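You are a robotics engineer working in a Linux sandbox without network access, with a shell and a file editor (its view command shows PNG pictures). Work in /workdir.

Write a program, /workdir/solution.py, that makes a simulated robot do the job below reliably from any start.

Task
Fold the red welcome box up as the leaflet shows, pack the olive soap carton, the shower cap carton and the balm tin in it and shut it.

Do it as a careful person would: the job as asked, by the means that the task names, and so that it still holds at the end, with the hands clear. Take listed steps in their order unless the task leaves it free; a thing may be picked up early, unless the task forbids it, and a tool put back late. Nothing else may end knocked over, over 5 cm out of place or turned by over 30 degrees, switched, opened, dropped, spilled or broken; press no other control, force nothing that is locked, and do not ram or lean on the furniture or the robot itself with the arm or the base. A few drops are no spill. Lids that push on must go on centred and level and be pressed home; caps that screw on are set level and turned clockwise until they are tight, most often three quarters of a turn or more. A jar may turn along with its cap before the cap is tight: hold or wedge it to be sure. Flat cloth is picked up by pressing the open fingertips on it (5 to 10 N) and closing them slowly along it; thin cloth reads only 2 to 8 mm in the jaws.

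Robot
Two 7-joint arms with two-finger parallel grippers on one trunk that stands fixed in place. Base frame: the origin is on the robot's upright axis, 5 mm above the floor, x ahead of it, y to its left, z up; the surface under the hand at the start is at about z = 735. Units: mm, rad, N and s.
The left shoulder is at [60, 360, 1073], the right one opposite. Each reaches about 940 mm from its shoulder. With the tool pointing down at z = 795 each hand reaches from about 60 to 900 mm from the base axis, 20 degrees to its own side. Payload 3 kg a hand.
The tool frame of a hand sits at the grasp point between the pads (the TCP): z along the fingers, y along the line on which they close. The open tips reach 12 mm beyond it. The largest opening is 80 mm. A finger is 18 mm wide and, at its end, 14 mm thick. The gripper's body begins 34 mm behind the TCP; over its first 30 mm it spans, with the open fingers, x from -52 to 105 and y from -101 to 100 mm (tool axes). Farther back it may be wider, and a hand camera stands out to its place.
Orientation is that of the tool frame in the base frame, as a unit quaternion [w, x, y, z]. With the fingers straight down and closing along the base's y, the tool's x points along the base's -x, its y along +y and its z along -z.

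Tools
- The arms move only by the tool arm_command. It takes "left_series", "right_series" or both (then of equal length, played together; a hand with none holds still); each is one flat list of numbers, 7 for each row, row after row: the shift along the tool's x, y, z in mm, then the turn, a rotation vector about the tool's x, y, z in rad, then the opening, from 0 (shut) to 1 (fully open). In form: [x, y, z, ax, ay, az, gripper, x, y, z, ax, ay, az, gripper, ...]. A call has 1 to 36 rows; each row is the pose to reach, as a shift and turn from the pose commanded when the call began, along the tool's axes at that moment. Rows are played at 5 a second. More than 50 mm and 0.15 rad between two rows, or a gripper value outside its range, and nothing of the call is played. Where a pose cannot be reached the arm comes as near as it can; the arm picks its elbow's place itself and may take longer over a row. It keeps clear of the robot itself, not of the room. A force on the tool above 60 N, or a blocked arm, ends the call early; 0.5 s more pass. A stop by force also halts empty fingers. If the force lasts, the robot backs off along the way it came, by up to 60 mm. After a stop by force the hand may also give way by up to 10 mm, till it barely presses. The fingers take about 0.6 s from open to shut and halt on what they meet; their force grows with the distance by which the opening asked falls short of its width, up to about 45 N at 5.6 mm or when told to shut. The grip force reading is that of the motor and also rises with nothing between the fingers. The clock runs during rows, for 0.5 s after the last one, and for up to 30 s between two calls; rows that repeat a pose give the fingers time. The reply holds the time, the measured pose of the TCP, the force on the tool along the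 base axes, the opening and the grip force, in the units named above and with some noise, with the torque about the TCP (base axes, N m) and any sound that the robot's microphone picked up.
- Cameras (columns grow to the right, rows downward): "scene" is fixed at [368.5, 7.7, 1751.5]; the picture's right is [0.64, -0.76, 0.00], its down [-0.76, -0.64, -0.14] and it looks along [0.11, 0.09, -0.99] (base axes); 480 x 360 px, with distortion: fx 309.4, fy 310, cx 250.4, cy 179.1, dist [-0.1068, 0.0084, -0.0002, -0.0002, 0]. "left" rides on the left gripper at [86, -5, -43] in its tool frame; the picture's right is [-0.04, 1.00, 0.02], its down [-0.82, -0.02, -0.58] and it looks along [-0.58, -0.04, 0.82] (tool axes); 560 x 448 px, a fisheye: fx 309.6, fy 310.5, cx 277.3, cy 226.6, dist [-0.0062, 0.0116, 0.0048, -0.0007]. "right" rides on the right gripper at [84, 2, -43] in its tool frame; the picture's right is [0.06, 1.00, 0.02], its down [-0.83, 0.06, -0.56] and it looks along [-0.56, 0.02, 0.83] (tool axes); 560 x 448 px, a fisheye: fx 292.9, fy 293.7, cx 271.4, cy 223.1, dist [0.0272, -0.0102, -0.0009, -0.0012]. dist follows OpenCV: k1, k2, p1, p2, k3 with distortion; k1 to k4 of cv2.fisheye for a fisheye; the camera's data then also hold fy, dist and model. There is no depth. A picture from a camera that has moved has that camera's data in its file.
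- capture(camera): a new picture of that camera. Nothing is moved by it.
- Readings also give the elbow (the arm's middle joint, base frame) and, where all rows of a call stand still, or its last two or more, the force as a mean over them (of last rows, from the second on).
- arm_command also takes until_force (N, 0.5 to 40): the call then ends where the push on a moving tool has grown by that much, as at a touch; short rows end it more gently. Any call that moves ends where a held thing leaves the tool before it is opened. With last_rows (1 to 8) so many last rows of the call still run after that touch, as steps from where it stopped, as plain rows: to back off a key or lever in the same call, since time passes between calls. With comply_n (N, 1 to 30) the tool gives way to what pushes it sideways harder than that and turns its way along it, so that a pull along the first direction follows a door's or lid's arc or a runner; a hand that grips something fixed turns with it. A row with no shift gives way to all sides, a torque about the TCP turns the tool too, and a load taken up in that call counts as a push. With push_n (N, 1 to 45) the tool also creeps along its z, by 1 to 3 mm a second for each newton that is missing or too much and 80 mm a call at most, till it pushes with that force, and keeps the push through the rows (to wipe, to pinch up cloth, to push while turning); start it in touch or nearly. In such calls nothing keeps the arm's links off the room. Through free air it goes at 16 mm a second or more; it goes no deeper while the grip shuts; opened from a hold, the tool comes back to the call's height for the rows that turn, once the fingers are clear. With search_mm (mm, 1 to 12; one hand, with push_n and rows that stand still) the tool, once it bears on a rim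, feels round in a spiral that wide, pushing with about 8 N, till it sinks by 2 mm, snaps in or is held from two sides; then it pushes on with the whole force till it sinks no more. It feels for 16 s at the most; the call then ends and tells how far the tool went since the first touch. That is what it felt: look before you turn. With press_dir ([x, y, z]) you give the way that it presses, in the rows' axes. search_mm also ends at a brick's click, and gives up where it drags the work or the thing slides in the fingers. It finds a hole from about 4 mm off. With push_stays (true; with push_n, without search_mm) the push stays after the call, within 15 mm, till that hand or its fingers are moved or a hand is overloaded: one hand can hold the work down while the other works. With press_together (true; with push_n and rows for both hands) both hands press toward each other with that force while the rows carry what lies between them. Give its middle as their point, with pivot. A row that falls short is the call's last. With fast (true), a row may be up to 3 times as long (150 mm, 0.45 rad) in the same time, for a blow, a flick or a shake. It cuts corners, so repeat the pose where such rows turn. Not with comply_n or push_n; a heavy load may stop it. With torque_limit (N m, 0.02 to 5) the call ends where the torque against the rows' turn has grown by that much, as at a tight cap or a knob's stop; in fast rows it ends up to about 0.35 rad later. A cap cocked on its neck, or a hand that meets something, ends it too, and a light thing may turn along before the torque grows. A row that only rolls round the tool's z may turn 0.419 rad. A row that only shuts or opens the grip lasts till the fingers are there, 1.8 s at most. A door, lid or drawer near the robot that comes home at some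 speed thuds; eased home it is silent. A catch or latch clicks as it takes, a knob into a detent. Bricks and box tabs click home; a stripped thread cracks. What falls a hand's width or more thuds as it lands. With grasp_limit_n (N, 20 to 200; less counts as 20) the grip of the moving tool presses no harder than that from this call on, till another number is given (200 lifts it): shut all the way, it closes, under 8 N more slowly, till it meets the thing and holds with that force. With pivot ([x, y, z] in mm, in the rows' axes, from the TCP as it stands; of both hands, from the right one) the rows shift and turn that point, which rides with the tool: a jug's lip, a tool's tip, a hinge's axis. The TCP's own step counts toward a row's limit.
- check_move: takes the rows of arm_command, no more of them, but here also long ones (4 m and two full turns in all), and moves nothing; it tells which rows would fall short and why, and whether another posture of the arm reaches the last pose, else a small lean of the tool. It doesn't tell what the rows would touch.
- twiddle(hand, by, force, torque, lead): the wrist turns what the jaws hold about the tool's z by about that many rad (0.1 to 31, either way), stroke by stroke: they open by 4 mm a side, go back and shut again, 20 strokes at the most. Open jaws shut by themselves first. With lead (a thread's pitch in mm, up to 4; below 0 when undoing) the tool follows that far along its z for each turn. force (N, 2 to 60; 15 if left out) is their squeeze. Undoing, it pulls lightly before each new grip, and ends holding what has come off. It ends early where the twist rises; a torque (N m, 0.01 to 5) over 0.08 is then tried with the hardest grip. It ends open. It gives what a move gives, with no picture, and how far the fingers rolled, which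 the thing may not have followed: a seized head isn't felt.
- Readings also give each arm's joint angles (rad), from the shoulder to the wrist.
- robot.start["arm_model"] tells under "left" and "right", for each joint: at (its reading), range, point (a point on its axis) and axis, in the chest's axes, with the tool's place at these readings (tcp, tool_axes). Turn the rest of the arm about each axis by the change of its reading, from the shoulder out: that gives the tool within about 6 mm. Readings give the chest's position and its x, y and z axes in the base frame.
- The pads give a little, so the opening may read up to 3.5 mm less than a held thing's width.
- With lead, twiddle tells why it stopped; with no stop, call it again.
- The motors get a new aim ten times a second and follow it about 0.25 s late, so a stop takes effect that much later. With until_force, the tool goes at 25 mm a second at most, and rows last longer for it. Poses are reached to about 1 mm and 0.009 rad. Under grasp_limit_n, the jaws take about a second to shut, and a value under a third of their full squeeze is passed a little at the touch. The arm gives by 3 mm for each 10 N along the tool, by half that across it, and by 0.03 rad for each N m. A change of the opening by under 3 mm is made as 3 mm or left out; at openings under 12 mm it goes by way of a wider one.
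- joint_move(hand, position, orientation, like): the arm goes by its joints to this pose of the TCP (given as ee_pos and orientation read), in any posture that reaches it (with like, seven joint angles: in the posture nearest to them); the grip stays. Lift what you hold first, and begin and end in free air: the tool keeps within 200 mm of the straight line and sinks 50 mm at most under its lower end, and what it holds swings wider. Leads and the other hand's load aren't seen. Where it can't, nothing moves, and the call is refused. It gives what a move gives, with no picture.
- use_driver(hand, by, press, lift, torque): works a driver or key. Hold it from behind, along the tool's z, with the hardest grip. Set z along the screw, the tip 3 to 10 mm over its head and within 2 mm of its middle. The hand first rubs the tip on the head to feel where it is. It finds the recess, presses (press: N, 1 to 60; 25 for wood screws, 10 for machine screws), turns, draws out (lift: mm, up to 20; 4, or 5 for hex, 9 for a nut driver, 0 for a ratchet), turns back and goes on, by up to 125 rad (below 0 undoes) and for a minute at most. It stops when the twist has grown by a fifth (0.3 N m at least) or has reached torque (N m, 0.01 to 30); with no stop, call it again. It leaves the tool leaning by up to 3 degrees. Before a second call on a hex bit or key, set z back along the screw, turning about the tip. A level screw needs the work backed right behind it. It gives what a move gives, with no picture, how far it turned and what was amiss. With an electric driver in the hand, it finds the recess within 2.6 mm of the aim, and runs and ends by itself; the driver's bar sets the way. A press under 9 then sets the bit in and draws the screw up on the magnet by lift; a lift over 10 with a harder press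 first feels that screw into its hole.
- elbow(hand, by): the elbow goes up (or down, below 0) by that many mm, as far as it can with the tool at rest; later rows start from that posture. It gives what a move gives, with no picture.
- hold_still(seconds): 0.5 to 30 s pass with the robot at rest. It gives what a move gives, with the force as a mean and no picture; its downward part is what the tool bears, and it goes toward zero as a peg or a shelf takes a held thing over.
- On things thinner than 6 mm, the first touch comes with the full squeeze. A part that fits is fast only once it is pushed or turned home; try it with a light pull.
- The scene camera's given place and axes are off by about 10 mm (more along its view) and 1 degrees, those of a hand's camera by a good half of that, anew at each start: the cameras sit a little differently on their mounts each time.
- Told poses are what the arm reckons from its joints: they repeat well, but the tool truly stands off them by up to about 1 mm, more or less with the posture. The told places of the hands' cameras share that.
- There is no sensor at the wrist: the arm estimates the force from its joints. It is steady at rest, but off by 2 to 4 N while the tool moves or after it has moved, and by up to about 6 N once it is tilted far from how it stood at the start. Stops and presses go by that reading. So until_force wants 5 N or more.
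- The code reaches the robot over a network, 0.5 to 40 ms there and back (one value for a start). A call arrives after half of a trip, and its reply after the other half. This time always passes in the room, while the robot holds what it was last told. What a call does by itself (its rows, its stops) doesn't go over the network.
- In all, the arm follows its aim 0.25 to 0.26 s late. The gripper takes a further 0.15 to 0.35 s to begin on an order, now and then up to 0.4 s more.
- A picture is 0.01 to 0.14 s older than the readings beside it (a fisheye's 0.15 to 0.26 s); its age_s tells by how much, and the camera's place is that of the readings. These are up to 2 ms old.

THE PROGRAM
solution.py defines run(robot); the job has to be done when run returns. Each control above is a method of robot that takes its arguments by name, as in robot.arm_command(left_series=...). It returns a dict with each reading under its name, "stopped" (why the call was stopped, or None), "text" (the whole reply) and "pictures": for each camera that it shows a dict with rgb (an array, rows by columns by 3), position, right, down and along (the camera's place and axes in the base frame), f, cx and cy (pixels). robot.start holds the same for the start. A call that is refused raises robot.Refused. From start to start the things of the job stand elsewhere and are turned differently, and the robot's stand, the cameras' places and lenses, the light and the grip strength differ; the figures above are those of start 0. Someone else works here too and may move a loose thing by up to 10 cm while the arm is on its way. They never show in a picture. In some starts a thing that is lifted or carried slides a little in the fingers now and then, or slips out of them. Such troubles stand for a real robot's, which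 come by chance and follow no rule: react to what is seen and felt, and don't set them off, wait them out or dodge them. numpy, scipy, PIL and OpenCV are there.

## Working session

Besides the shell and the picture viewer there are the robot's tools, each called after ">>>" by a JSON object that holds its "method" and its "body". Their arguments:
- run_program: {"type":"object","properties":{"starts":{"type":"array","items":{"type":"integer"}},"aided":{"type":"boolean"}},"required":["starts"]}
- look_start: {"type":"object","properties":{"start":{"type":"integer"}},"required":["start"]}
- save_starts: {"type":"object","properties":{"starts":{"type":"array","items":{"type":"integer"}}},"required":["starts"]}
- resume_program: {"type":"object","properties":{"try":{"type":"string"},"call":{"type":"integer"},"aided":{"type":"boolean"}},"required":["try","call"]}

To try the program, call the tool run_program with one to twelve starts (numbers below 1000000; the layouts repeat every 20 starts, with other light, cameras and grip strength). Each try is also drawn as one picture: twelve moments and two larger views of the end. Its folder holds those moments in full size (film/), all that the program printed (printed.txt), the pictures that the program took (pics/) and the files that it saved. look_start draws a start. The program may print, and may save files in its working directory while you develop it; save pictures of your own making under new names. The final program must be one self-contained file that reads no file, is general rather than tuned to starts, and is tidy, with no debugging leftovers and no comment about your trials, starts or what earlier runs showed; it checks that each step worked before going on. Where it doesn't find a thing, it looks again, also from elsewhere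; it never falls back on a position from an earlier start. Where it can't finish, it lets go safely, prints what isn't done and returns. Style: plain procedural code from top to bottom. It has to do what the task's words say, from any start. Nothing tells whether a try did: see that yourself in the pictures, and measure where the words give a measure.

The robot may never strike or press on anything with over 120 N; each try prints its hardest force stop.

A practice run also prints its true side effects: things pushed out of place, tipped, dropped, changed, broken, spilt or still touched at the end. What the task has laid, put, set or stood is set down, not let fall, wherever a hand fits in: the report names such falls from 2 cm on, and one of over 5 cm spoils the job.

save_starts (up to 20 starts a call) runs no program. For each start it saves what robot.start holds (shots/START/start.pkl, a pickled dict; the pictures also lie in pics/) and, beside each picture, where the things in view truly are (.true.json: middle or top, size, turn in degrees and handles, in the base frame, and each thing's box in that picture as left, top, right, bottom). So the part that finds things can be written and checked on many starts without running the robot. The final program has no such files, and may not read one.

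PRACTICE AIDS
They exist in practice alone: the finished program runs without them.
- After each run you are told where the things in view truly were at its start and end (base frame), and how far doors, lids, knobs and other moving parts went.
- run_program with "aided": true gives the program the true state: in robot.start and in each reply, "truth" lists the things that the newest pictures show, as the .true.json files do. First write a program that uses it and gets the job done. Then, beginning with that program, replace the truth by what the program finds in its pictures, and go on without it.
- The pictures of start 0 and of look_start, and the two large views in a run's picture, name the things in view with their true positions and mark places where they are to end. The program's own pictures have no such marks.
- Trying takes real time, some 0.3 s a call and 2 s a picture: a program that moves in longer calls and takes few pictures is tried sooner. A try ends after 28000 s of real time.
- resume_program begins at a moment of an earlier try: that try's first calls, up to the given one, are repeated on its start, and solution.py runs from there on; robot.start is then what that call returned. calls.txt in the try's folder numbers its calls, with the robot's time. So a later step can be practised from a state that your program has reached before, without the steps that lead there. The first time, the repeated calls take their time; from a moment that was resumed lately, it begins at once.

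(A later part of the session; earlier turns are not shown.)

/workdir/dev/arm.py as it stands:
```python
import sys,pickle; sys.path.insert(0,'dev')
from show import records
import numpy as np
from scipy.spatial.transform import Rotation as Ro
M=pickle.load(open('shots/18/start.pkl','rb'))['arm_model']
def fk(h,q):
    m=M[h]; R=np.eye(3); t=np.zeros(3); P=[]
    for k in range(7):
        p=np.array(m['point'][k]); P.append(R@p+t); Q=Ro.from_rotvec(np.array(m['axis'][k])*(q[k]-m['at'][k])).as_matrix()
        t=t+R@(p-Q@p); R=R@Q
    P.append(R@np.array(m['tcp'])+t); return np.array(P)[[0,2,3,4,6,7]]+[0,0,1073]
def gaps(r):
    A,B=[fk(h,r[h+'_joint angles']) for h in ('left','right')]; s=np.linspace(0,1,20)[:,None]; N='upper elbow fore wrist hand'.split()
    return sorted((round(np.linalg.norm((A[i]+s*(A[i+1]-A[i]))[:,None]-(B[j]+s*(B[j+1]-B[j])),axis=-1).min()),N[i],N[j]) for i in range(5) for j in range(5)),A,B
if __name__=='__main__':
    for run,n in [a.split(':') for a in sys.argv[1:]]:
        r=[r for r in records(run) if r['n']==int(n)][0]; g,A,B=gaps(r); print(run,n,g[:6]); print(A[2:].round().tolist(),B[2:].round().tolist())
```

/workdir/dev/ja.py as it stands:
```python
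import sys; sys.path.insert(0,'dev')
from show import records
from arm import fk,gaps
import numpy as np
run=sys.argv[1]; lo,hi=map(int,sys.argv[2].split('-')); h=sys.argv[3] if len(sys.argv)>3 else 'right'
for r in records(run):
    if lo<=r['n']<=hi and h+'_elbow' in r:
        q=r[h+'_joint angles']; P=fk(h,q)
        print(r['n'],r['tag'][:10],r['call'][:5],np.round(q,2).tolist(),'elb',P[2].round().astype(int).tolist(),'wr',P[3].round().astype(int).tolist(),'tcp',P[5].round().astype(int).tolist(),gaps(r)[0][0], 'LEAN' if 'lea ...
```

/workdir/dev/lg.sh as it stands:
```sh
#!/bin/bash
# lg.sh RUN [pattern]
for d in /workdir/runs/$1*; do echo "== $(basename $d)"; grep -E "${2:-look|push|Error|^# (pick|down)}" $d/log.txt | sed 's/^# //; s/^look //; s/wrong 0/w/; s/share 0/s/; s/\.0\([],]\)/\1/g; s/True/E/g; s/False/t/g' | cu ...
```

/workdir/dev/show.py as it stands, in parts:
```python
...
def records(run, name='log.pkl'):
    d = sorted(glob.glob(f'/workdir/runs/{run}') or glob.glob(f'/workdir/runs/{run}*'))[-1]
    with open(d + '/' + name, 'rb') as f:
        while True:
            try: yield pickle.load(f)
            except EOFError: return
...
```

>>> {"method": "run_program", "body": {"starts": [143,104,125,80,81,86]}}

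```text
start 143: the program ran to its end; ended at 854 s after 391 calls; force stops 0; side effects: none; picture: runs/074_start143/film.png
truly, at the start (base frame, mm): red welcome box middle [461.0, 357.0, 734.0], turned 8.0 degrees; olive soap carton middle [429.0, -38.0, 748.0], turned 5.0 degrees; red welcome box inside top [461.0, 359.0, 736.0], turned 8.0 degrees; shower cap carton middle [400.0, -103.0, 746.0], turned 88.0 degrees; balm tin middle [392.0, -197.0, 746.0], turned -33.0 degrees; fire extinguisher middle [663.0, -349.0, 899.0], turned -178.0 degrees; red welcome box front wall middle [474.0, 266.0, 734.0], turned to -0.0 degrees (shut 90.0, open 0.0); red welcome box back wall middle [449.0, 449.0, 734.0], turned to -0.0 degrees (shut 90.0, open 0.0); red welcome box right side middle [572.0, 372.0, 734.0], turned to -0.0 degrees (shut 90.0, open 0.0); red welcome box wall top middle [478.0, 237.0, 734.0], turned to -0.0 degrees (shut 90.0, open 0.0); red welcome box left side middle [350.0, 342.0, 734.0], turned to -0.0 degrees (shut 90.0, open 0.0); red welcome box right front ear middle [585.0, 281.0, 734.0], turned to -0.0 degrees (shut 90.0, open 0.0); red welcome box inner wall middle [481.0, 209.0, 734.0], turned to -0.0 degrees (shut 90.0, open 0.0); red welcome box left front ear middle [363.0, 250.0, 734.0], turned to -0.0 degrees (shut 90.0, open 0.0); red welcome box right back ear middle [560.0, 463.0, 734.0], turned to 0.0 degrees (shut 90.0, open 0.0); red welcome box left back ear middle [338.0, 433.0, 734.0], turned to 0.0 degrees (shut 90.0, open 0.0)
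truly, at the end (base frame, mm): red welcome box wall top middle [469.0, 36.0, 786.0], turned to 88.9 degrees (shut 90.0, open 0.0); red welcome box left lid wing middle [399.0, 116.0, 767.0], turned to 89.3 degrees (shut 90.0, open 0.0); red welcome box back wall middle [490.0, 165.0, 760.0], turned to 87.5 degrees (shut 90.0, open 0.0); box leaflet middle [743.0, 155.0, 866.0], turned -97.0 degrees; red welcome box left side middle [394.0, 113.0, 760.0], turned to 89.3 degrees (shut 90.0, open 0.0); red welcome box right lid wing middle [561.0, 89.0, 767.0], turned to 89.7 degrees (shut 90.0, open 0.0); red welcome box lid flap middle [470.0, 44.0, 765.0], turned to 87.0 degrees (shut 90.0, open 0.0); red welcome box front wall middle [469.0, 33.0, 760.0], turned to 89.4 degrees (shut 90.0, open 0.0); red welcome box lid middle [481.0, 106.0, 785.0], turned to 92.4 degrees (shut 90.0, open 0.0); red welcome box inner wall middle [470.0, 40.0, 760.0], turned to 90.6 degrees (shut 90.0, open 0.0); red welcome box right side middle [565.0, 85.0, 760.0], turned to 90.2 degrees (shut 90.0, open 0.0); toiletries tray middle [412.0, -105.0, 739.0], turned 163.0 degrees
truly, parts that move: red welcome box front wall turns from 90 (shut) to 0 (open) degrees: -0 at the start, -0 to 91.4 on the way, 89.4 at the end; red welcome box back wall turns from 90 (shut) to 0 (open) degrees: -0 at the start, -0.8 to 90.5 on the way, 87.5 at the end; red welcome box right side turns from 90 (shut) to 0 (open) degrees: -0 at the start, -0 to 141.3 on the way, 90.2 at the end; red welcome box wall top turns from 90 (shut) to 0 (open) degrees: -0 at the start, -0 to 97.4 on the way, 88.9 at the end; red welcome box left side turns from 90 (shut) to 0 (open) degrees: -0 at the start, -0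 to 140.2 on the way, 89.3 at the end; red welcome box right front ear turns from 90 (shut) to 0 (open) degrees: -0 at the start, -14 to 153.2 on the way, 89.6 at the end; red welcome box inner wall turns from 90 (shut) to 0 (open) degrees: -0 at the start, -0 to 108.6 on the way, 90.6 at the end; red welcome box left front ear turns from 90 (shut) to 0 (open) degrees: -0 at the start, -11.6 to 153.5 on the way, 89.6 at the end

start 104: the program ran to its end; ended at 835 s after 380 calls; force stops 0; side effects: none; picture: runs/074_start104/film.png
truly, at the start (base frame, mm): red welcome box middle [523.0, 251.0, 751.0], turned 24.0 degrees; olive soap carton middle [650.0, -154.0, 763.0], turned -111.0 degrees; red welcome box inside top [523.0, 253.0, 753.0], turned 24.0 degrees; shower cap carton middle [571.0, -209.0, 762.0], turned -126.0 degrees; balm tin middle [474.0, -228.0, 763.0], turned -5.0 degrees; fire extinguisher middle [677.0, -421.0, 917.0], turned 177.0 degrees; toiletries tray middle [572.0, -197.0, 755.0], turned 109.0 degrees; box leaflet middle [795.0, 193.0, 882.0], turned -86.0 degrees; red welcome box right side middle [626.0, 296.0, 751.0], turned to -0.0 degrees (shut 90.0, open 0.0); red welcome box right back ear middle [589.0, 380.0, 751.0], turned to 0.0 degrees (shut 90.0, open 0.0); red welcome box right front ear middle [663.0, 211.0, 751.0], turned to -0.0 degrees (shut 90.0, open 0.0); red welcome box back wall middle [486.0, 336.0, 751.0], turned to -0.0 degrees (shut 90.0, open 0.0); red welcome box front wall middle [560.0, 167.0, 751.0], turned to -0.0 degrees (shut 90.0, open 0.0); red welcome box wall top middle [572.0, 140.0, 751.0], turned to -0.0 degrees (shut 90.0, open 0.0); red welcome box inner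 wall middle [583.0, 114.0, 751.0], turned to -0.0 degrees (shut 90.0, open 0.0); red welcome box right lid wing middle [543.0, 458.0, 751.0], turned to 0.0 degrees (shut 90.0, open 0.0)
truly, at the end (base frame, mm): red welcome box middle [534.0, 50.0, 751.0], turned 2.0 degrees; red welcome box right back ear middle [590.0, 115.0, 777.0], turned to 89.5 degrees (shut 90.0, open 0.0); red welcome box left lid wing middle [451.0, 52.0, 783.0], turned to 89.7 degrees (shut 90.0, open 0.0); red welcome box right lid wing middle [616.0, 57.0, 783.0], turned to 89.6 degrees (shut 90.0, open 0.0); red welcome box left side middle [447.0, 48.0, 777.0], turned to 89.3 degrees (shut 90.0, open 0.0); red welcome box wall top middle [535.0, -13.0, 802.0], turned to 89.5 degrees (shut 90.0, open 0.0); box leaflet middle [795.0, 193.0, 882.0], turned -86.0 degrees; red welcome box right side middle [620.0, 53.0, 777.0], turned to 90.0 degrees (shut 90.0, open 0.0); red welcome box back wall middle [532.0, 118.0, 777.0], turned to 87.5 degrees (shut 90.0, open 0.0); red welcome box lid middle [533.0, 57.0, 802.0], turned to 92.4 degrees (shut 90.0, open 0.0); red welcome box lid flap middle [535.0, -5.0, 781.0], turned to 86.9 degrees (shut 90.0, open 0.0); red welcome box front wall middle [536.0, -17.0, 777.0], turned to 89.4 degrees (shut 90.0, open 0.0); red welcome box inner wall middle [535.0, -10.0, 777.0], turned to 90.0 degrees (shut 90.0, open 0.0); toiletries tray middle [572.0, -197.0, 755.0], turned 109.0 degrees; yellow t-shirt middle [726.0, 566.0, 777.0], its own corners (two of the hem, then the upper outer ends) [[664.0, 588.0, 751.0], [688.0, 499.0, 751.0], [717.0, 470.0, 751.0], [686.0, 651.0, 751.0]], the middle of its top edge [825.0, 541.0, 751.0], 20% lying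 open
truly, parts that move: red welcome box right side turns from 90 (shut) to 0 (open) degrees: -0 at the start, -0 to 140.3 on the way, 90 at the end; red welcome box right back ear turns from 90 (shut) to 0 (open) degrees: 0 at the start, -11.9 to 153.4 on the way, 89.5 at the end; red welcome box right front ear turns from 90 (shut) to 0 (open) degrees: -0 at the start, -11.9 to 150.6 on the way, 89.6 at the end; red welcome box back wall turns from 90 (shut) to 0 (open) degrees: -0 at the start, -0.6 to 90.5 on the way, 87.5 at the end; red welcome box front wall turns from 90 (shut) to 0 (open) degrees: -0 at the start, -0 to 91.3 on the way, 89.4 at the end; red welcome box wall top turns from 90 (shut) to 0 (open) degrees: -0 at the start, -0.3 to 98.3 on the way, 89.5 at the end; red welcome box inner wall turns from 90 (shut) to 0 (open) degrees: -0 at the start, -0 to 108 on the way, 90 at the end; red welcome box right lid wing turns from 90 (shut) to 0 (open) degrees: 0 at the start, 0 to 153.4 on the way, 89.6 at the end

start 125: the program ran to its end; ended at 848 s after 390 calls; force stops 0; side effects: none; picture: runs/074_start125/film.png
truly, at the start (base frame, mm): red welcome box middle [571.0, 239.0, 732.0], turned -7.0 degrees; olive soap carton middle [733.0, -164.0, 744.0], turned -75.0 degrees; red welcome box inside top [571.0, 241.0, 734.0], turned -7.0 degrees; shower cap carton middle [643.0, -168.0, 744.0], turned 122.0 degrees; balm tin middle [574.0, -180.0, 744.0], turned -84.0 degrees; red welcome box front wall middle [561.0, 148.0, 732.0], turned to -0.0 degrees (shut 90.0, open 0.0); red welcome box wall top middle [557.0, 119.0, 732.0], turned to -0.0 degrees (shut 90.0, open 0.0); red welcome box right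 side middle [683.0, 227.0, 732.0], turned to -0.0 degrees (shut 90.0, open 0.0); red welcome box inner wall middle [554.0, 91.0, 732.0], turned to -0.0 degrees (shut 90.0, open 0.0); red welcome box right front ear middle [672.0, 135.0, 732.0], turned to -0.0 degrees (shut 90.0, open 0.0); toiletries tray middle [652.0, -172.0, 737.0], turned 85.0 degrees; red welcome box left side middle [460.0, 252.0, 732.0], turned to -0.0 degrees (shut 90.0, open 0.0); red welcome box left front ear middle [449.0, 160.0, 732.0], turned to -0.0 degrees (shut 90.0, open 0.0); red welcome box back wall middle [582.0, 331.0, 732.0], turned to -0.0 degrees (shut 90.0, open 0.0); fire extinguisher middle [736.0, -398.0, 899.0], turned 173.0 degrees; box leaflet middle [838.0, 165.0, 863.0], turned -93.0 degrees
truly, at the end (base frame, mm): red welcome box middle [543.0, 52.0, 732.0], turned 1.0 degrees; red welcome box right back ear middle [600.0, 116.0, 758.0], turned to 89.5 degrees (shut 90.0, open 0.0); red welcome box left lid wing middle [461.0, 55.0, 764.0], turned to 90.3 degrees (shut 90.0, open 0.0); red welcome box right lid wing middle [624.0, 57.0, 764.0], turned to 89.9 degrees (shut 90.0, open 0.0); red welcome box left side middle [456.0, 51.0, 758.0], turned to 89.3 degrees (shut 90.0, open 0.0); red welcome box wall top middle [543.0, -12.0, 783.0], turned to 89.6 degrees (shut 90.0, open 0.0); red welcome box right side middle [629.0, 53.0, 758.0], turned to 90.2 degrees (shut 90.0, open 0.0); red welcome box back wall middle [542.0, 120.0, 758.0], turned to 87.5 degrees (shut 90.0, open 0.0); red welcome box lid middle [542.0, 59.0, 783.0], turned to 92.4 degrees (shut 90.0, open 0.0); red welcome box lid flap middle [543.0, -3.0, 762.0], turned to 87.2 degrees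 (shut 90.0, open 0.0); red welcome box front wall middle [543.0, -15.0, 758.0], turned to 89.4 degrees (shut 90.0, open 0.0); red welcome box inner wall middle [543.0, -8.0, 758.0], turned to 89.6 degrees (shut 90.0, open 0.0); box leaflet middle [840.0, 165.0, 863.0], turned -94.0 degrees; toiletries tray middle [652.0, -172.0, 737.0], turned 85.0 degrees
truly, parts that move: red welcome box front wall turns from 90 (shut) to 0 (open) degrees: -0 at the start, -0 to 91.4 on the way, 89.4 at the end; red welcome box wall top turns from 90 (shut) to 0 (open) degrees: -0 at the start, -0 to 95.1 on the way, 89.6 at the end; red welcome box right side turns from 90 (shut) to 0 (open) degrees: -0 at the start, -0.1 to 141 on the way, 90.2 at the end; red welcome box inner wall turns from 90 (shut) to 0 (open) degrees: -0 at the start, -0 to 100.1 on the way, 89.6 at the end; red welcome box right front ear turns from 90 (shut) to 0 (open) degrees: -0 at the start, -13.4 to 150.5 on the way, 89.6 at the end; red welcome box left side turns from 90 (shut) to 0 (open) degrees: -0 at the start, -0 to 141.6 on the way, 89.3 at the end; red welcome box left front ear turns from 90 (shut) to 0 (open) degrees: -0 at the start, -14.6 to 151.6 on the way, 89.6 at the end; red welcome box back wall turns from 90 (shut) to 0 (open) degrees: -0 at the start, -1.4 to 90.9 on the way, 87.5 at the end

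start 80: the program ran to its end; ended at 986 s after 452 calls; force stops 1, the hardest at 60 N; side effects: none; picture: runs/074_start80/film.png
truly, at the start (base frame, mm): red welcome box middle [495.0, 364.0, 736.0], turned -160.0 degrees; olive soap carton middle [521.0, -55.0, 750.0], turned 176.0 degrees; red welcome box inside top [496.0, 363.0, 738.0], turned -160.0 degrees; shower cap carton middle [558.0, -138.0, 748.0], turned 170.0 degrees; balm tin middle [443.0, -22.0, 748.0], turned 136.0 degrees; toiletries tray middle [506.0, -62.0, 741.0], turned 38.0 degrees; red welcome box left side middle [600.0, 404.0, 736.0], turned to -0.0 degrees (shut 90.0, open 0.0); red welcome box left back ear middle [632.0, 318.0, 736.0], turned to 0.0 degrees (shut 90.0, open 0.0); red welcome box left front ear middle [568.0, 490.0, 736.0], turned to -0.0 degrees (shut 90.0, open 0.0); red welcome box back wall middle [527.0, 278.0, 736.0], turned to -0.0 degrees (shut 90.0, open 0.0); red welcome box front wall middle [463.0, 451.0, 736.0], turned to -0.0 degrees (shut 90.0, open 0.0); red welcome box wall top middle [453.0, 478.0, 736.0], turned to -0.0 degrees (shut 90.0, open 0.0); fire extinguisher middle [817.0, -223.0, 902.0], turned -167.0 degrees; red welcome box left lid wing middle [653.0, 229.0, 736.0], turned to 0.0 degrees (shut 90.0, open 0.0); red welcome box inner wall middle [443.0, 505.0, 736.0], turned to -0.0 degrees (shut 90.0, open 0.0); red welcome box lid middle [558.0, 196.0, 736.0], turned to -0.0 degrees (shut 90.0, open 0.0)
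truly, at the end (base frame, mm): red welcome box wall top middle [475.0, 100.0, 787.0], turned to 88.8 degrees (shut 90.0, open 0.0); red welcome box left lid wing middle [404.0, 178.0, 768.0], turned to 89.6 degrees (shut 90.0, open 0.0); red welcome box left side middle [398.0, 175.0, 762.0], turned to 89.3 degrees (shut 90.0, open 0.0); red welcome box back wall middle [494.0, 230.0, 762.0], turned to 87.5 degrees (shut 90.0, open 0.0); red welcome box right lid wing middle [566.0, 155.0, 768.0], turned to 89.4 degrees (shut 90.0, open 0.0); red welcome box lid flap middle [477.0, 108.0, 766.0], turned to 87.3 degrees (shut 90.0, open 0.0); red welcome box front wall middle [475.0, 96.0, 762.0], turned to 89.4 degrees (shut 90.0, open 0.0); red welcome box inner wall middle [476.0, 103.0, 762.0], turned to 90.4 degrees (shut 90.0, open 0.0); red welcome box lid middle [485.0, 170.0, 787.0], turned to 92.4 degrees (shut 90.0, open 0.0); red welcome box right side middle [570.0, 150.0, 762.0], turned to 90.1 degrees (shut 90.0, open 0.0); toiletries tray middle [505.0, -61.0, 741.0], turned 38.0 degrees; box leaflet middle [861.0, 265.0, 867.0], turned -73.0 degrees
truly, parts that move: red welcome box left side turns from 90 (shut) to 0 (open) degrees: -0 at the start, -0 to 141 on the way, 89.3 at the end; red welcome box left back ear turns from 90 (shut) to 0 (open) degrees: 0 at the start, -13.2 to 153.8 on the way, 89.4 at the end; red welcome box left front ear turns from 90 (shut) to 0 (open) degrees: -0 at the start, -13.3 to 148.8 on the way, 89.6 at the end; red welcome box back wall turns from 90 (shut) to 0 (open) degrees: -0 at the start, -0.5 to 90.5 on the way, 87.5 at the end; red welcome box front wall turns from 90 (shut) to 0 (open) degrees: -0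 at the start, -0 to 91.4 on the way, 89.4 at the end; red welcome box wall top turns from 90 (shut) to 0 (open) degrees: -0 at the start, -0 to 97.8 on the way, 88.8 at the end; red welcome box left lid wing turns from 90 (shut) to 0 (open) degrees: 0 at the start, 0 to 153.8 on the way, 89.6 at the end; red welcome box inner wall turns from 90 (shut) to 0 (open) degrees: -0 at the start, -0 to 107.1 on the way, 90.4 at the end
Trouble when trying to pack the toiletries: the held thing slipped out
Not yet done: pack the toiletries

start 81: the program ran to its end; ended at 867 s after 390 calls; force stops 0; side effects: none; picture: runs/074_start81/film.png
truly, at the start (base frame, mm): red welcome box middle [469.0, 268.0, 738.0], turned -10.0 degrees; olive soap carton middle [461.0, -17.0, 751.0], turned -38.0 degrees; red welcome box inside top [469.0, 270.0, 740.0], turned -10.0 degrees; shower cap carton middle [384.0, -62.0, 750.0], turned -19.0 degrees; balm tin middle [541.0, -16.0, 749.0], turned -73.0 degrees; red welcome box back wall middle [485.0, 359.0, 738.0], turned to -0.0 degrees (shut 90.0, open 0.0); red welcome box left back ear middle [374.0, 378.0, 738.0], turned to 0.0 degrees (shut 90.0, open 0.0); red welcome box left side middle [358.0, 287.0, 738.0], turned to -0.0 degrees (shut 90.0, open 0.0); red welcome box lid middle [499.0, 445.0, 738.0], turned to -0.0 degrees (shut 90.0, open 0.0); red welcome box right back ear middle [595.0, 340.0, 738.0], turned to 0.0 degrees (shut 90.0, open 0.0); red welcome box right side middle [580.0, 249.0, 738.0], turned to -0.0 degrees (shut 90.0, open 0.0); red welcome box left lid wing middle [400.0, 465.0, 738.0], turned to 0.0 degrees (shut 90.0, open 0.0); red welcome box front wall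 middle [453.0, 177.0, 738.0], turned to -0.0 degrees (shut 90.0, open 0.0); fire extinguisher middle [745.0, -282.0, 906.0], turned -171.0 degrees; red welcome box right lid wing middle [599.0, 431.0, 738.0], turned to 0.0 degrees (shut 90.0, open 0.0); red welcome box left front ear middle [343.0, 196.0, 738.0], turned to -0.0 degrees (shut 90.0, open 0.0)
truly, at the end (base frame, mm): red welcome box middle [480.0, 171.0, 738.0], turned 1.0 degrees; red welcome box right back ear middle [537.0, 235.0, 764.0], turned to 89.5 degrees (shut 90.0, open 0.0); red welcome box left front ear middle [423.0, 107.0, 764.0], turned to 89.6 degrees (shut 90.0, open 0.0); red welcome box left lid wing middle [398.0, 174.0, 770.0], turned to 89.5 degrees (shut 90.0, open 0.0); red welcome box left side middle [393.0, 170.0, 764.0], turned to 89.3 degrees (shut 90.0, open 0.0); red welcome box right lid wing middle [562.0, 176.0, 770.0], turned to 90.5 degrees (shut 90.0, open 0.0); red welcome box wall top middle [481.0, 107.0, 789.0], turned to 89.3 degrees (shut 90.0, open 0.0); red welcome box right side middle [566.0, 172.0, 764.0], turned to 90.0 degrees (shut 90.0, open 0.0); red welcome box back wall middle [479.0, 239.0, 764.0], turned to 87.5 degrees (shut 90.0, open 0.0); red welcome box lid middle [480.0, 178.0, 789.0], turned to 92.4 degrees (shut 90.0, open 0.0); red welcome box lid flap middle [481.0, 116.0, 768.0], turned to 87.2 degrees (shut 90.0, open 0.0); red welcome box front wall middle [481.0, 104.0, 764.0], turned to 89.4 degrees (shut 90.0, open 0.0); red welcome box inner wall middle [481.0, 111.0, 764.0], turned to 90.0 degrees (shut 90.0, open 0.0); box leaflet middle [766.0, 215.0, 870.0], turned -98.0 degrees; toiletries tray middle [467.0, -36.0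, 743.0], turned -66.0 degrees; yellow t-shirt middle [587.0, 691.0, 765.0], its own corners (two of the hem, then the upper outer ends) [[522.0, 699.0, 739.0], [564.0, 617.0, 739.0], [598.0, 596.0, 738.0], [530.0, 765.0, 738.0]], the middle of its top edge [688.0, 687.0, 739.0], 20% lying open
truly, parts that move: red welcome box back wall turns from 90 (shut) to 0 (open) degrees: -0 at the start, -0.9 to 90.5 on the way, 87.5 at the end; red welcome box left back ear turns from 90 (shut) to 0 (open) degrees: 0 at the start, -11.3 to 151.7 on the way, 89.4 at the end; red welcome box left side turns from 90 (shut) to 0 (open) degrees: -0 at the start, -0 to 140 on the way, 89.3 at the end; red welcome box lid turns from 90 (shut) to 0 (open) degrees: -0 at the start, -0.9 to 92.4 on the way, 92.4 at the end; red welcome box right back ear turns from 90 (shut) to 0 (open) degrees: 0 at the start, -14.4 to 151.9 on the way, 89.5 at the end; red welcome box right side turns from 90 (shut) to 0 (open) degrees: -0 at the start, -0 to 141.5 on the way, 90 at the end; red welcome box left lid wing turns from 90 (shut) to 0 (open) degrees: 0 at the start, 0 to 153.2 on the way, 89.5 at the end; red welcome box front wall turns from 90 (shut) to 0 (open) degrees: -0 at the start, -0 to 91.4 on the way, 89.4 at the end

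start 86: the program ran to its end; ended at 885 s after 400 calls; force stops 1, the hardest at 70 N; side effects: none; picture: runs/074_start86/film.png
truly, at the start (base frame, mm): red welcome box middle [564.0, 238.0, 742.0], turned -168.0 degrees; olive soap carton middle [622.0, -251.0, 754.0], turned 123.0 degrees; red welcome box inside top [565.0, 237.0, 743.0], turned -168.0 degrees; shower cap carton middle [703.0, -271.0, 753.0], turned -88.0 degrees; balm tin middle [562.0, -171.0, 753.0], turned -33.0 degrees; toiletries tray middle [625.0, -229.0, 747.0], turned 66.0 degrees; red welcome box right side middle [454.0, 216.0, 742.0], turned to -0.0 degrees (shut 90.0, open 0.0); red welcome box back wall middle [583.0, 148.0, 742.0], turned to -0.0 degrees (shut 90.0, open 0.0); red welcome box right back ear middle [473.0, 126.0, 742.0], turned to 0.0 degrees (shut 90.0, open 0.0); red welcome box front wall middle [546.0, 329.0, 742.0], turned to -0.0 degrees (shut 90.0, open 0.0); red welcome box right front ear middle [436.0, 306.0, 742.0], turned to -0.0 degrees (shut 90.0, open 0.0); red welcome box wall top middle [540.0, 357.0, 742.0], turned to -0.0 degrees (shut 90.0, open 0.0); red welcome box inner wall middle [534.0, 385.0, 742.0], turned to -0.0 degrees (shut 90.0, open 0.0); red welcome box left side middle [674.0, 261.0, 742.0], turned to -0.0 degrees (shut 90.0, open 0.0); red welcome box lid middle [601.0, 63.0, 742.0], turned to -0.0 degrees (shut 90.0, open 0.0); red welcome box right lid wing middle [502.0, 39.0, 742.0], turned to 0.0 degrees (shut 90.0, open 0.0)
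truly, at the end (base frame, mm): red welcome box right back ear middle [601.0, 114.0, 767.0], turned to 89.5 degrees (shut 90.0, open 0.0); red welcome box left lid wing middle [461.0, 54.0, 774.0], turned to 89.1 degrees (shut 90.0, open 0.0); red welcome box wall top middle [543.0, -13.0, 793.0], turned to 88.7 degrees (shut 90.0, open 0.0); red welcome box left side middle [456.0, 50.0, 767.0], turned to 89.3 degrees (shut 90.0, open 0.0); red welcome box right lid wing middle [625.0, 55.0, 774.0], turned to 89.1 degrees (shut 90.0, open 0.0); red welcome box right side middle [629.0, 51.0, 767.0], turned to 90.0 degrees (shut 90.0, open 0.0); red welcome box back wall middle [543.0, 118.0, 767.0], turned to 87.5 degrees (shut 90.0, open 0.0); red welcome box lid middle [543.0, 58.0, 793.0], turned to 92.4 degrees (shut 90.0, open 0.0); red welcome box lid flap middle [543.0, -5.0, 772.0], turned to 87.3 degrees (shut 90.0, open 0.0); red welcome box front wall middle [543.0, -16.0, 767.0], turned to 89.4 degrees (shut 90.0, open 0.0); red welcome box inner wall middle [543.0, -9.0, 768.0], turned to 90.5 degrees (shut 90.0, open 0.0); box leaflet middle [895.0, 42.0, 873.0], turned -94.0 degrees; toiletries tray middle [626.0, -229.0, 747.0], turned 66.0 degrees; yellow t-shirt middle [857.0, 480.0, 768.0], its own corners (two of the hem, then the upper outer ends) [[799.0, 510.0, 742.0], [811.0, 419.0, 742.0], [836.0, 386.0, 741.0], [830.0, 569.0, 741.0]], the middle of its top edge [951.0, 441.0, 742.0], 20% lying open
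truly, parts that move: red welcome box right side turns from 90 (shut) to 0 (open) degrees: -0 at the start, -0 to 139.5 on the way, 90 at the end; red welcome box back wall turns from 90 (shut) to 0 (open) degrees: -0 at the start, -0.3 to 90.5 on the way, 87.5 at the end; red welcome box right back ear turns from 90 (shut) to 0 (open) degrees: 0 at the start, -10.3 to 152.6 on the way, 89.5 at the end; red welcome box front wall turns from 90 (shut) to 0 (open) degrees: -0 at the start, -0 to 91.4 on the way, 89.4 at the end; red welcome box right front ear turns from 90 (shut) to 0 (open) degrees: -0 at the start, -10.3 to 148.6 on the way, 89.6 at the end; red welcome box wall top turns from 90 (shut) to 0 (open) degrees: -0 at the start, -0.2 to 97.3 on the way, 88.7 at the end; red welcome box inner wall turns from 90 (shut) to 0 (open) degrees: -0 at the start, -0 to 108.1 on the way, 90.5 at the end; red welcome box left side turns from 90 (shut) to 0 (open) degrees: -0 at the start, -0 to 139.9 on the way, 89.3 at the end
```

```bash
cd /workdir && cat > dev/fs.py <<'E'
import sys,glob,os; sys.path.insert(0,'dev')
from show import records
for d in sorted(sum([glob.glob(f'runs/{a}*') for a in sys.argv[1:]],[])):
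    for r in records(os.path.basename(d)):
        s=r.get('stopped') or ''
        if 'passed its limit' in s or 'left the tool' in s and r['tag'].startswith('pack') or 'leant' in r['text'] or 'thud' in r['text']: print(os.path.basename(d),r['n'],r['tag'],r['kw'],s[:90],'leant' in r['text'],'thud' in r['text'])
E
python3 dev/fs.py 072 074; dev/lg.sh 074_start80 'pick|down|inhand|lies|[0-9] pack' 
```

```text
074_start80 43 lay_out {'left_series': 11, 'until_force': 6.0} stopped in row 9 (left hand): the force on the tool passed its limit at 60 N (the readings False False
074_start80 388 pack balm {'right_series': 5} stopped in row 4 (right hand): the held thing left the tool; the commanded pose is now the False False
074_start86 170 fold_front {'right_series': 2} stopped in row 2 (right hand): the force on the tool passed its limit at 70 N (the reading False False
== 074_start80
273 set_tray_down
set_tray_down w.000 s.85 0.85 x=486 y=164(0,0) yaw=-370(0,0) BW=39(+1,0) tipped=0 FL=69(+1,0)
289 pack
289 pack oliv
pick {'place': [521, -54.1], 'heading': 175.9, 'width': 43, 'opening': 61, 'room': 9, 'height': 10.2}
down [-3.   2.1  9. ] 44.6
lies oliv [1. 1.]
316 pack show
pick {'place': [557.2, -138.2], 'heading': 260.3, 'width': 60.3, 'opening': 78.3, 'room': 9, 'height': 12.6}
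inhand 3918 [ 1.4 -0.5 -5. ] 79.9 0.0
inhand 2339 [17.5  0.4 -5. ] 61.9 0.1
inhand 3870 [ 2.6 -0.  -5. ] 61.9 0.1
inhand 2285 [18.   0.1 -5. ] 61.0 0.1
inhand 3883 [ 2.2  0.3 -5. ] 61.0 0.0
inhand 2313 [17.3  0.3 -5. ] 59.9 0.0
inhand 3882 [ 1.9  0.2 -5. ] 59.9 0.3
inhand 3880 [ 1.7 -0.2 -5. ] 59.8 2.6
down [-50.8   3.3  13.4] 59.8
lies oliv [1. 1.]
lies show [1. 1.]
371 pack balm
pick {'place': [443.7, -21.2], 'heading': 175.1, 'width': 43.9, 'opening': 61.9, 'room': 9, 'height': 9.3}
    elif pick_up(name, grip):
  File "solution.py", line 1378, in pick_up
lies oliv [1. 1.]
lies show [1. 1.]
396 pack+
396 pack balm
pick {'place': [443.2, -20.5], 'heading': 174.6, 'width': 44, 'opening': 62, 'room': 9, 'height': 9.3}
down [49.9  1.7  7.5] 43.4
lies oliv [1. 1.]
lies show [1. 1.]
lies balm [1. 1.]
```

```bash
cd /workdir && python3 dev/show.py 074_start80 41-45 | cut -c1-250; python3 dev/ja.py 074_start80 41-44 left | cut -c1-150;  python3 dev/show.py 074_start80 384-390 | cut -c1-200; python3 dev/show.py 074_start86 166-173 | cut -c1-250; dev/lg.sh 074_start80 'push|look lay'; ls runs/074_start80; ls runs/074_start80/pics/*.true.json 2>/dev/null | wc -l
```

```text
== lay_out
41 t72 L(153.0,-40.3,33.3)F(1,-1,2)w0.0 R(-141.4,185.6,32.0)F(0,1,0)w0.0
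42 t73 L(152.6,-40.7,12.7)F(2,1,1) R(-140.9,185.6,12.0)F(0,1,1)
43 t76 L(151.9,-41.6,0.1)F(1,0,4) STOP stopped in row 9 (left hand): the force on the tool passed i
44 t78 R(-141.2,185.4,-0.2)F(0,1,1) STOP 
45 t86 L(117.0,-84.0,1.3)F(1,1,1) R(-23.7,246.3,1.1)F(-1,1,0)
41 lay_out arm_c [-0.24, 0.19, -0.06, 2.91, 0.24, 0.04, -0.8] elb [195, 398, 1368] wr [288, 430, 987] tcp [364, 475, 780] (368, 'wrist', 'fore') 
42 lay_out arm_c [-0.32, 0.29, 0.02, 2.88, 0.26, -0.03, -0.82] elb [220, 411, 1353] wr [290, 430, 967] tcp [365, 476, 760] (367, 'wrist', 'fore') 
43 lay_out arm_c [-0.35, 0.34, 0.05, 2.87, 0.25, -0.07, -0.82] elb [234, 419, 1343] wr [290, 429, 954] tcp [365, 476, 747] (368, 'fore', 'fore') 
44 lay_out arm_c [-0.35, 0.34, 0.05, 2.87, 0.25, -0.07, -0.82] elb [234, 419, 1343] wr [289, 429, 954] tcp [364, 475, 747] (367, 'wrist', 'fore') 
== pack balm
384 t838 R(-9.8,-189.9,6.6)F(-1,-1,2)w61.9
385 t839 R(-9.8,-189.9,9.3)F(-1,-1,1)
386 t841 R(-9.8,-189.9,9.2)F(-1,-2,1)w43.6
387 t842 R(-10.0,-190.1,21.6)F(0,-1,-2)
388 t843 R(-9.7,-190.3,62.3)F(0,0,0)w33.8 STOP stopped in row 4 (right hand): the held thing left the tool;
389 t845 R(-9.7,-190.4,61.9)F(0,0,0)w41.9
390 t849 R(-9.9,-189.7,199.4)F(1,-2,0)
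== fold_front
166 t393 R(29.2,-58.3,11.7)F(-1,1,5)w9.2
167 t394 R(29.0,-58.1,11.7)F(-1,1,5)
168 t395 R(29.1,-57.9,11.5)F(-10,-5,22)
169 t396 R(29.7,-57.8,10.4)F(-12,-7,31)w9.5 | heard: click, click
170 t397 R(31.2,-57.4,8.5)F(1,1,2) STOP stopped in row 2 (right hand): the force on the tool passed 
171 t398 R(27.9,-55.9,10.8)F(2,0,0)w20.5
172 t399 R(28.2,-54.6,8.1)F(-5,-2,9)
173 t400 R(28.8,-53.9,7.4)F(-10,-5,25)
== 074_start80
lay_out w.000 s.90 0.90 x=495 y=365 yaw=-160
push [([-116, -123], E), ([-27, 286], E)] -19
lay_out w.000 s.94 0.94 x=507(-4,0) y=396(+1,0) yaw=-178(-1,0)
push [([-116, -123], E), ([-104, 228], E)] -18
lay_out w.000 s.94 0.94 x=500(-1,0) y=395(+1,0) yaw=-195(-1,0)
push [([138, -41], E), ([-126, 185], E)] -35
lay_out w.000 s.90 0.91 x=505(-19,0) y=387(-17,0) yaw=-230(0,0)
push [([138, -24], E), ([-136, 79], E)] -70
lay_out w.000 s.89 0.89 x=484(-11,0) y=285(+6,0) yaw=-301(+1,0)
push [([138, -59], E), ([-138, 30], E)] -4
lay_out w.000 s.90 0.90 x=477(-7,0) y=280(+4,0) yaw=-304(-1,0)
calls.txt
film
film.png
log.pkl
log.txt
looks.pkl
marks.pkl
pics
printed.txt
solution.py
0
```

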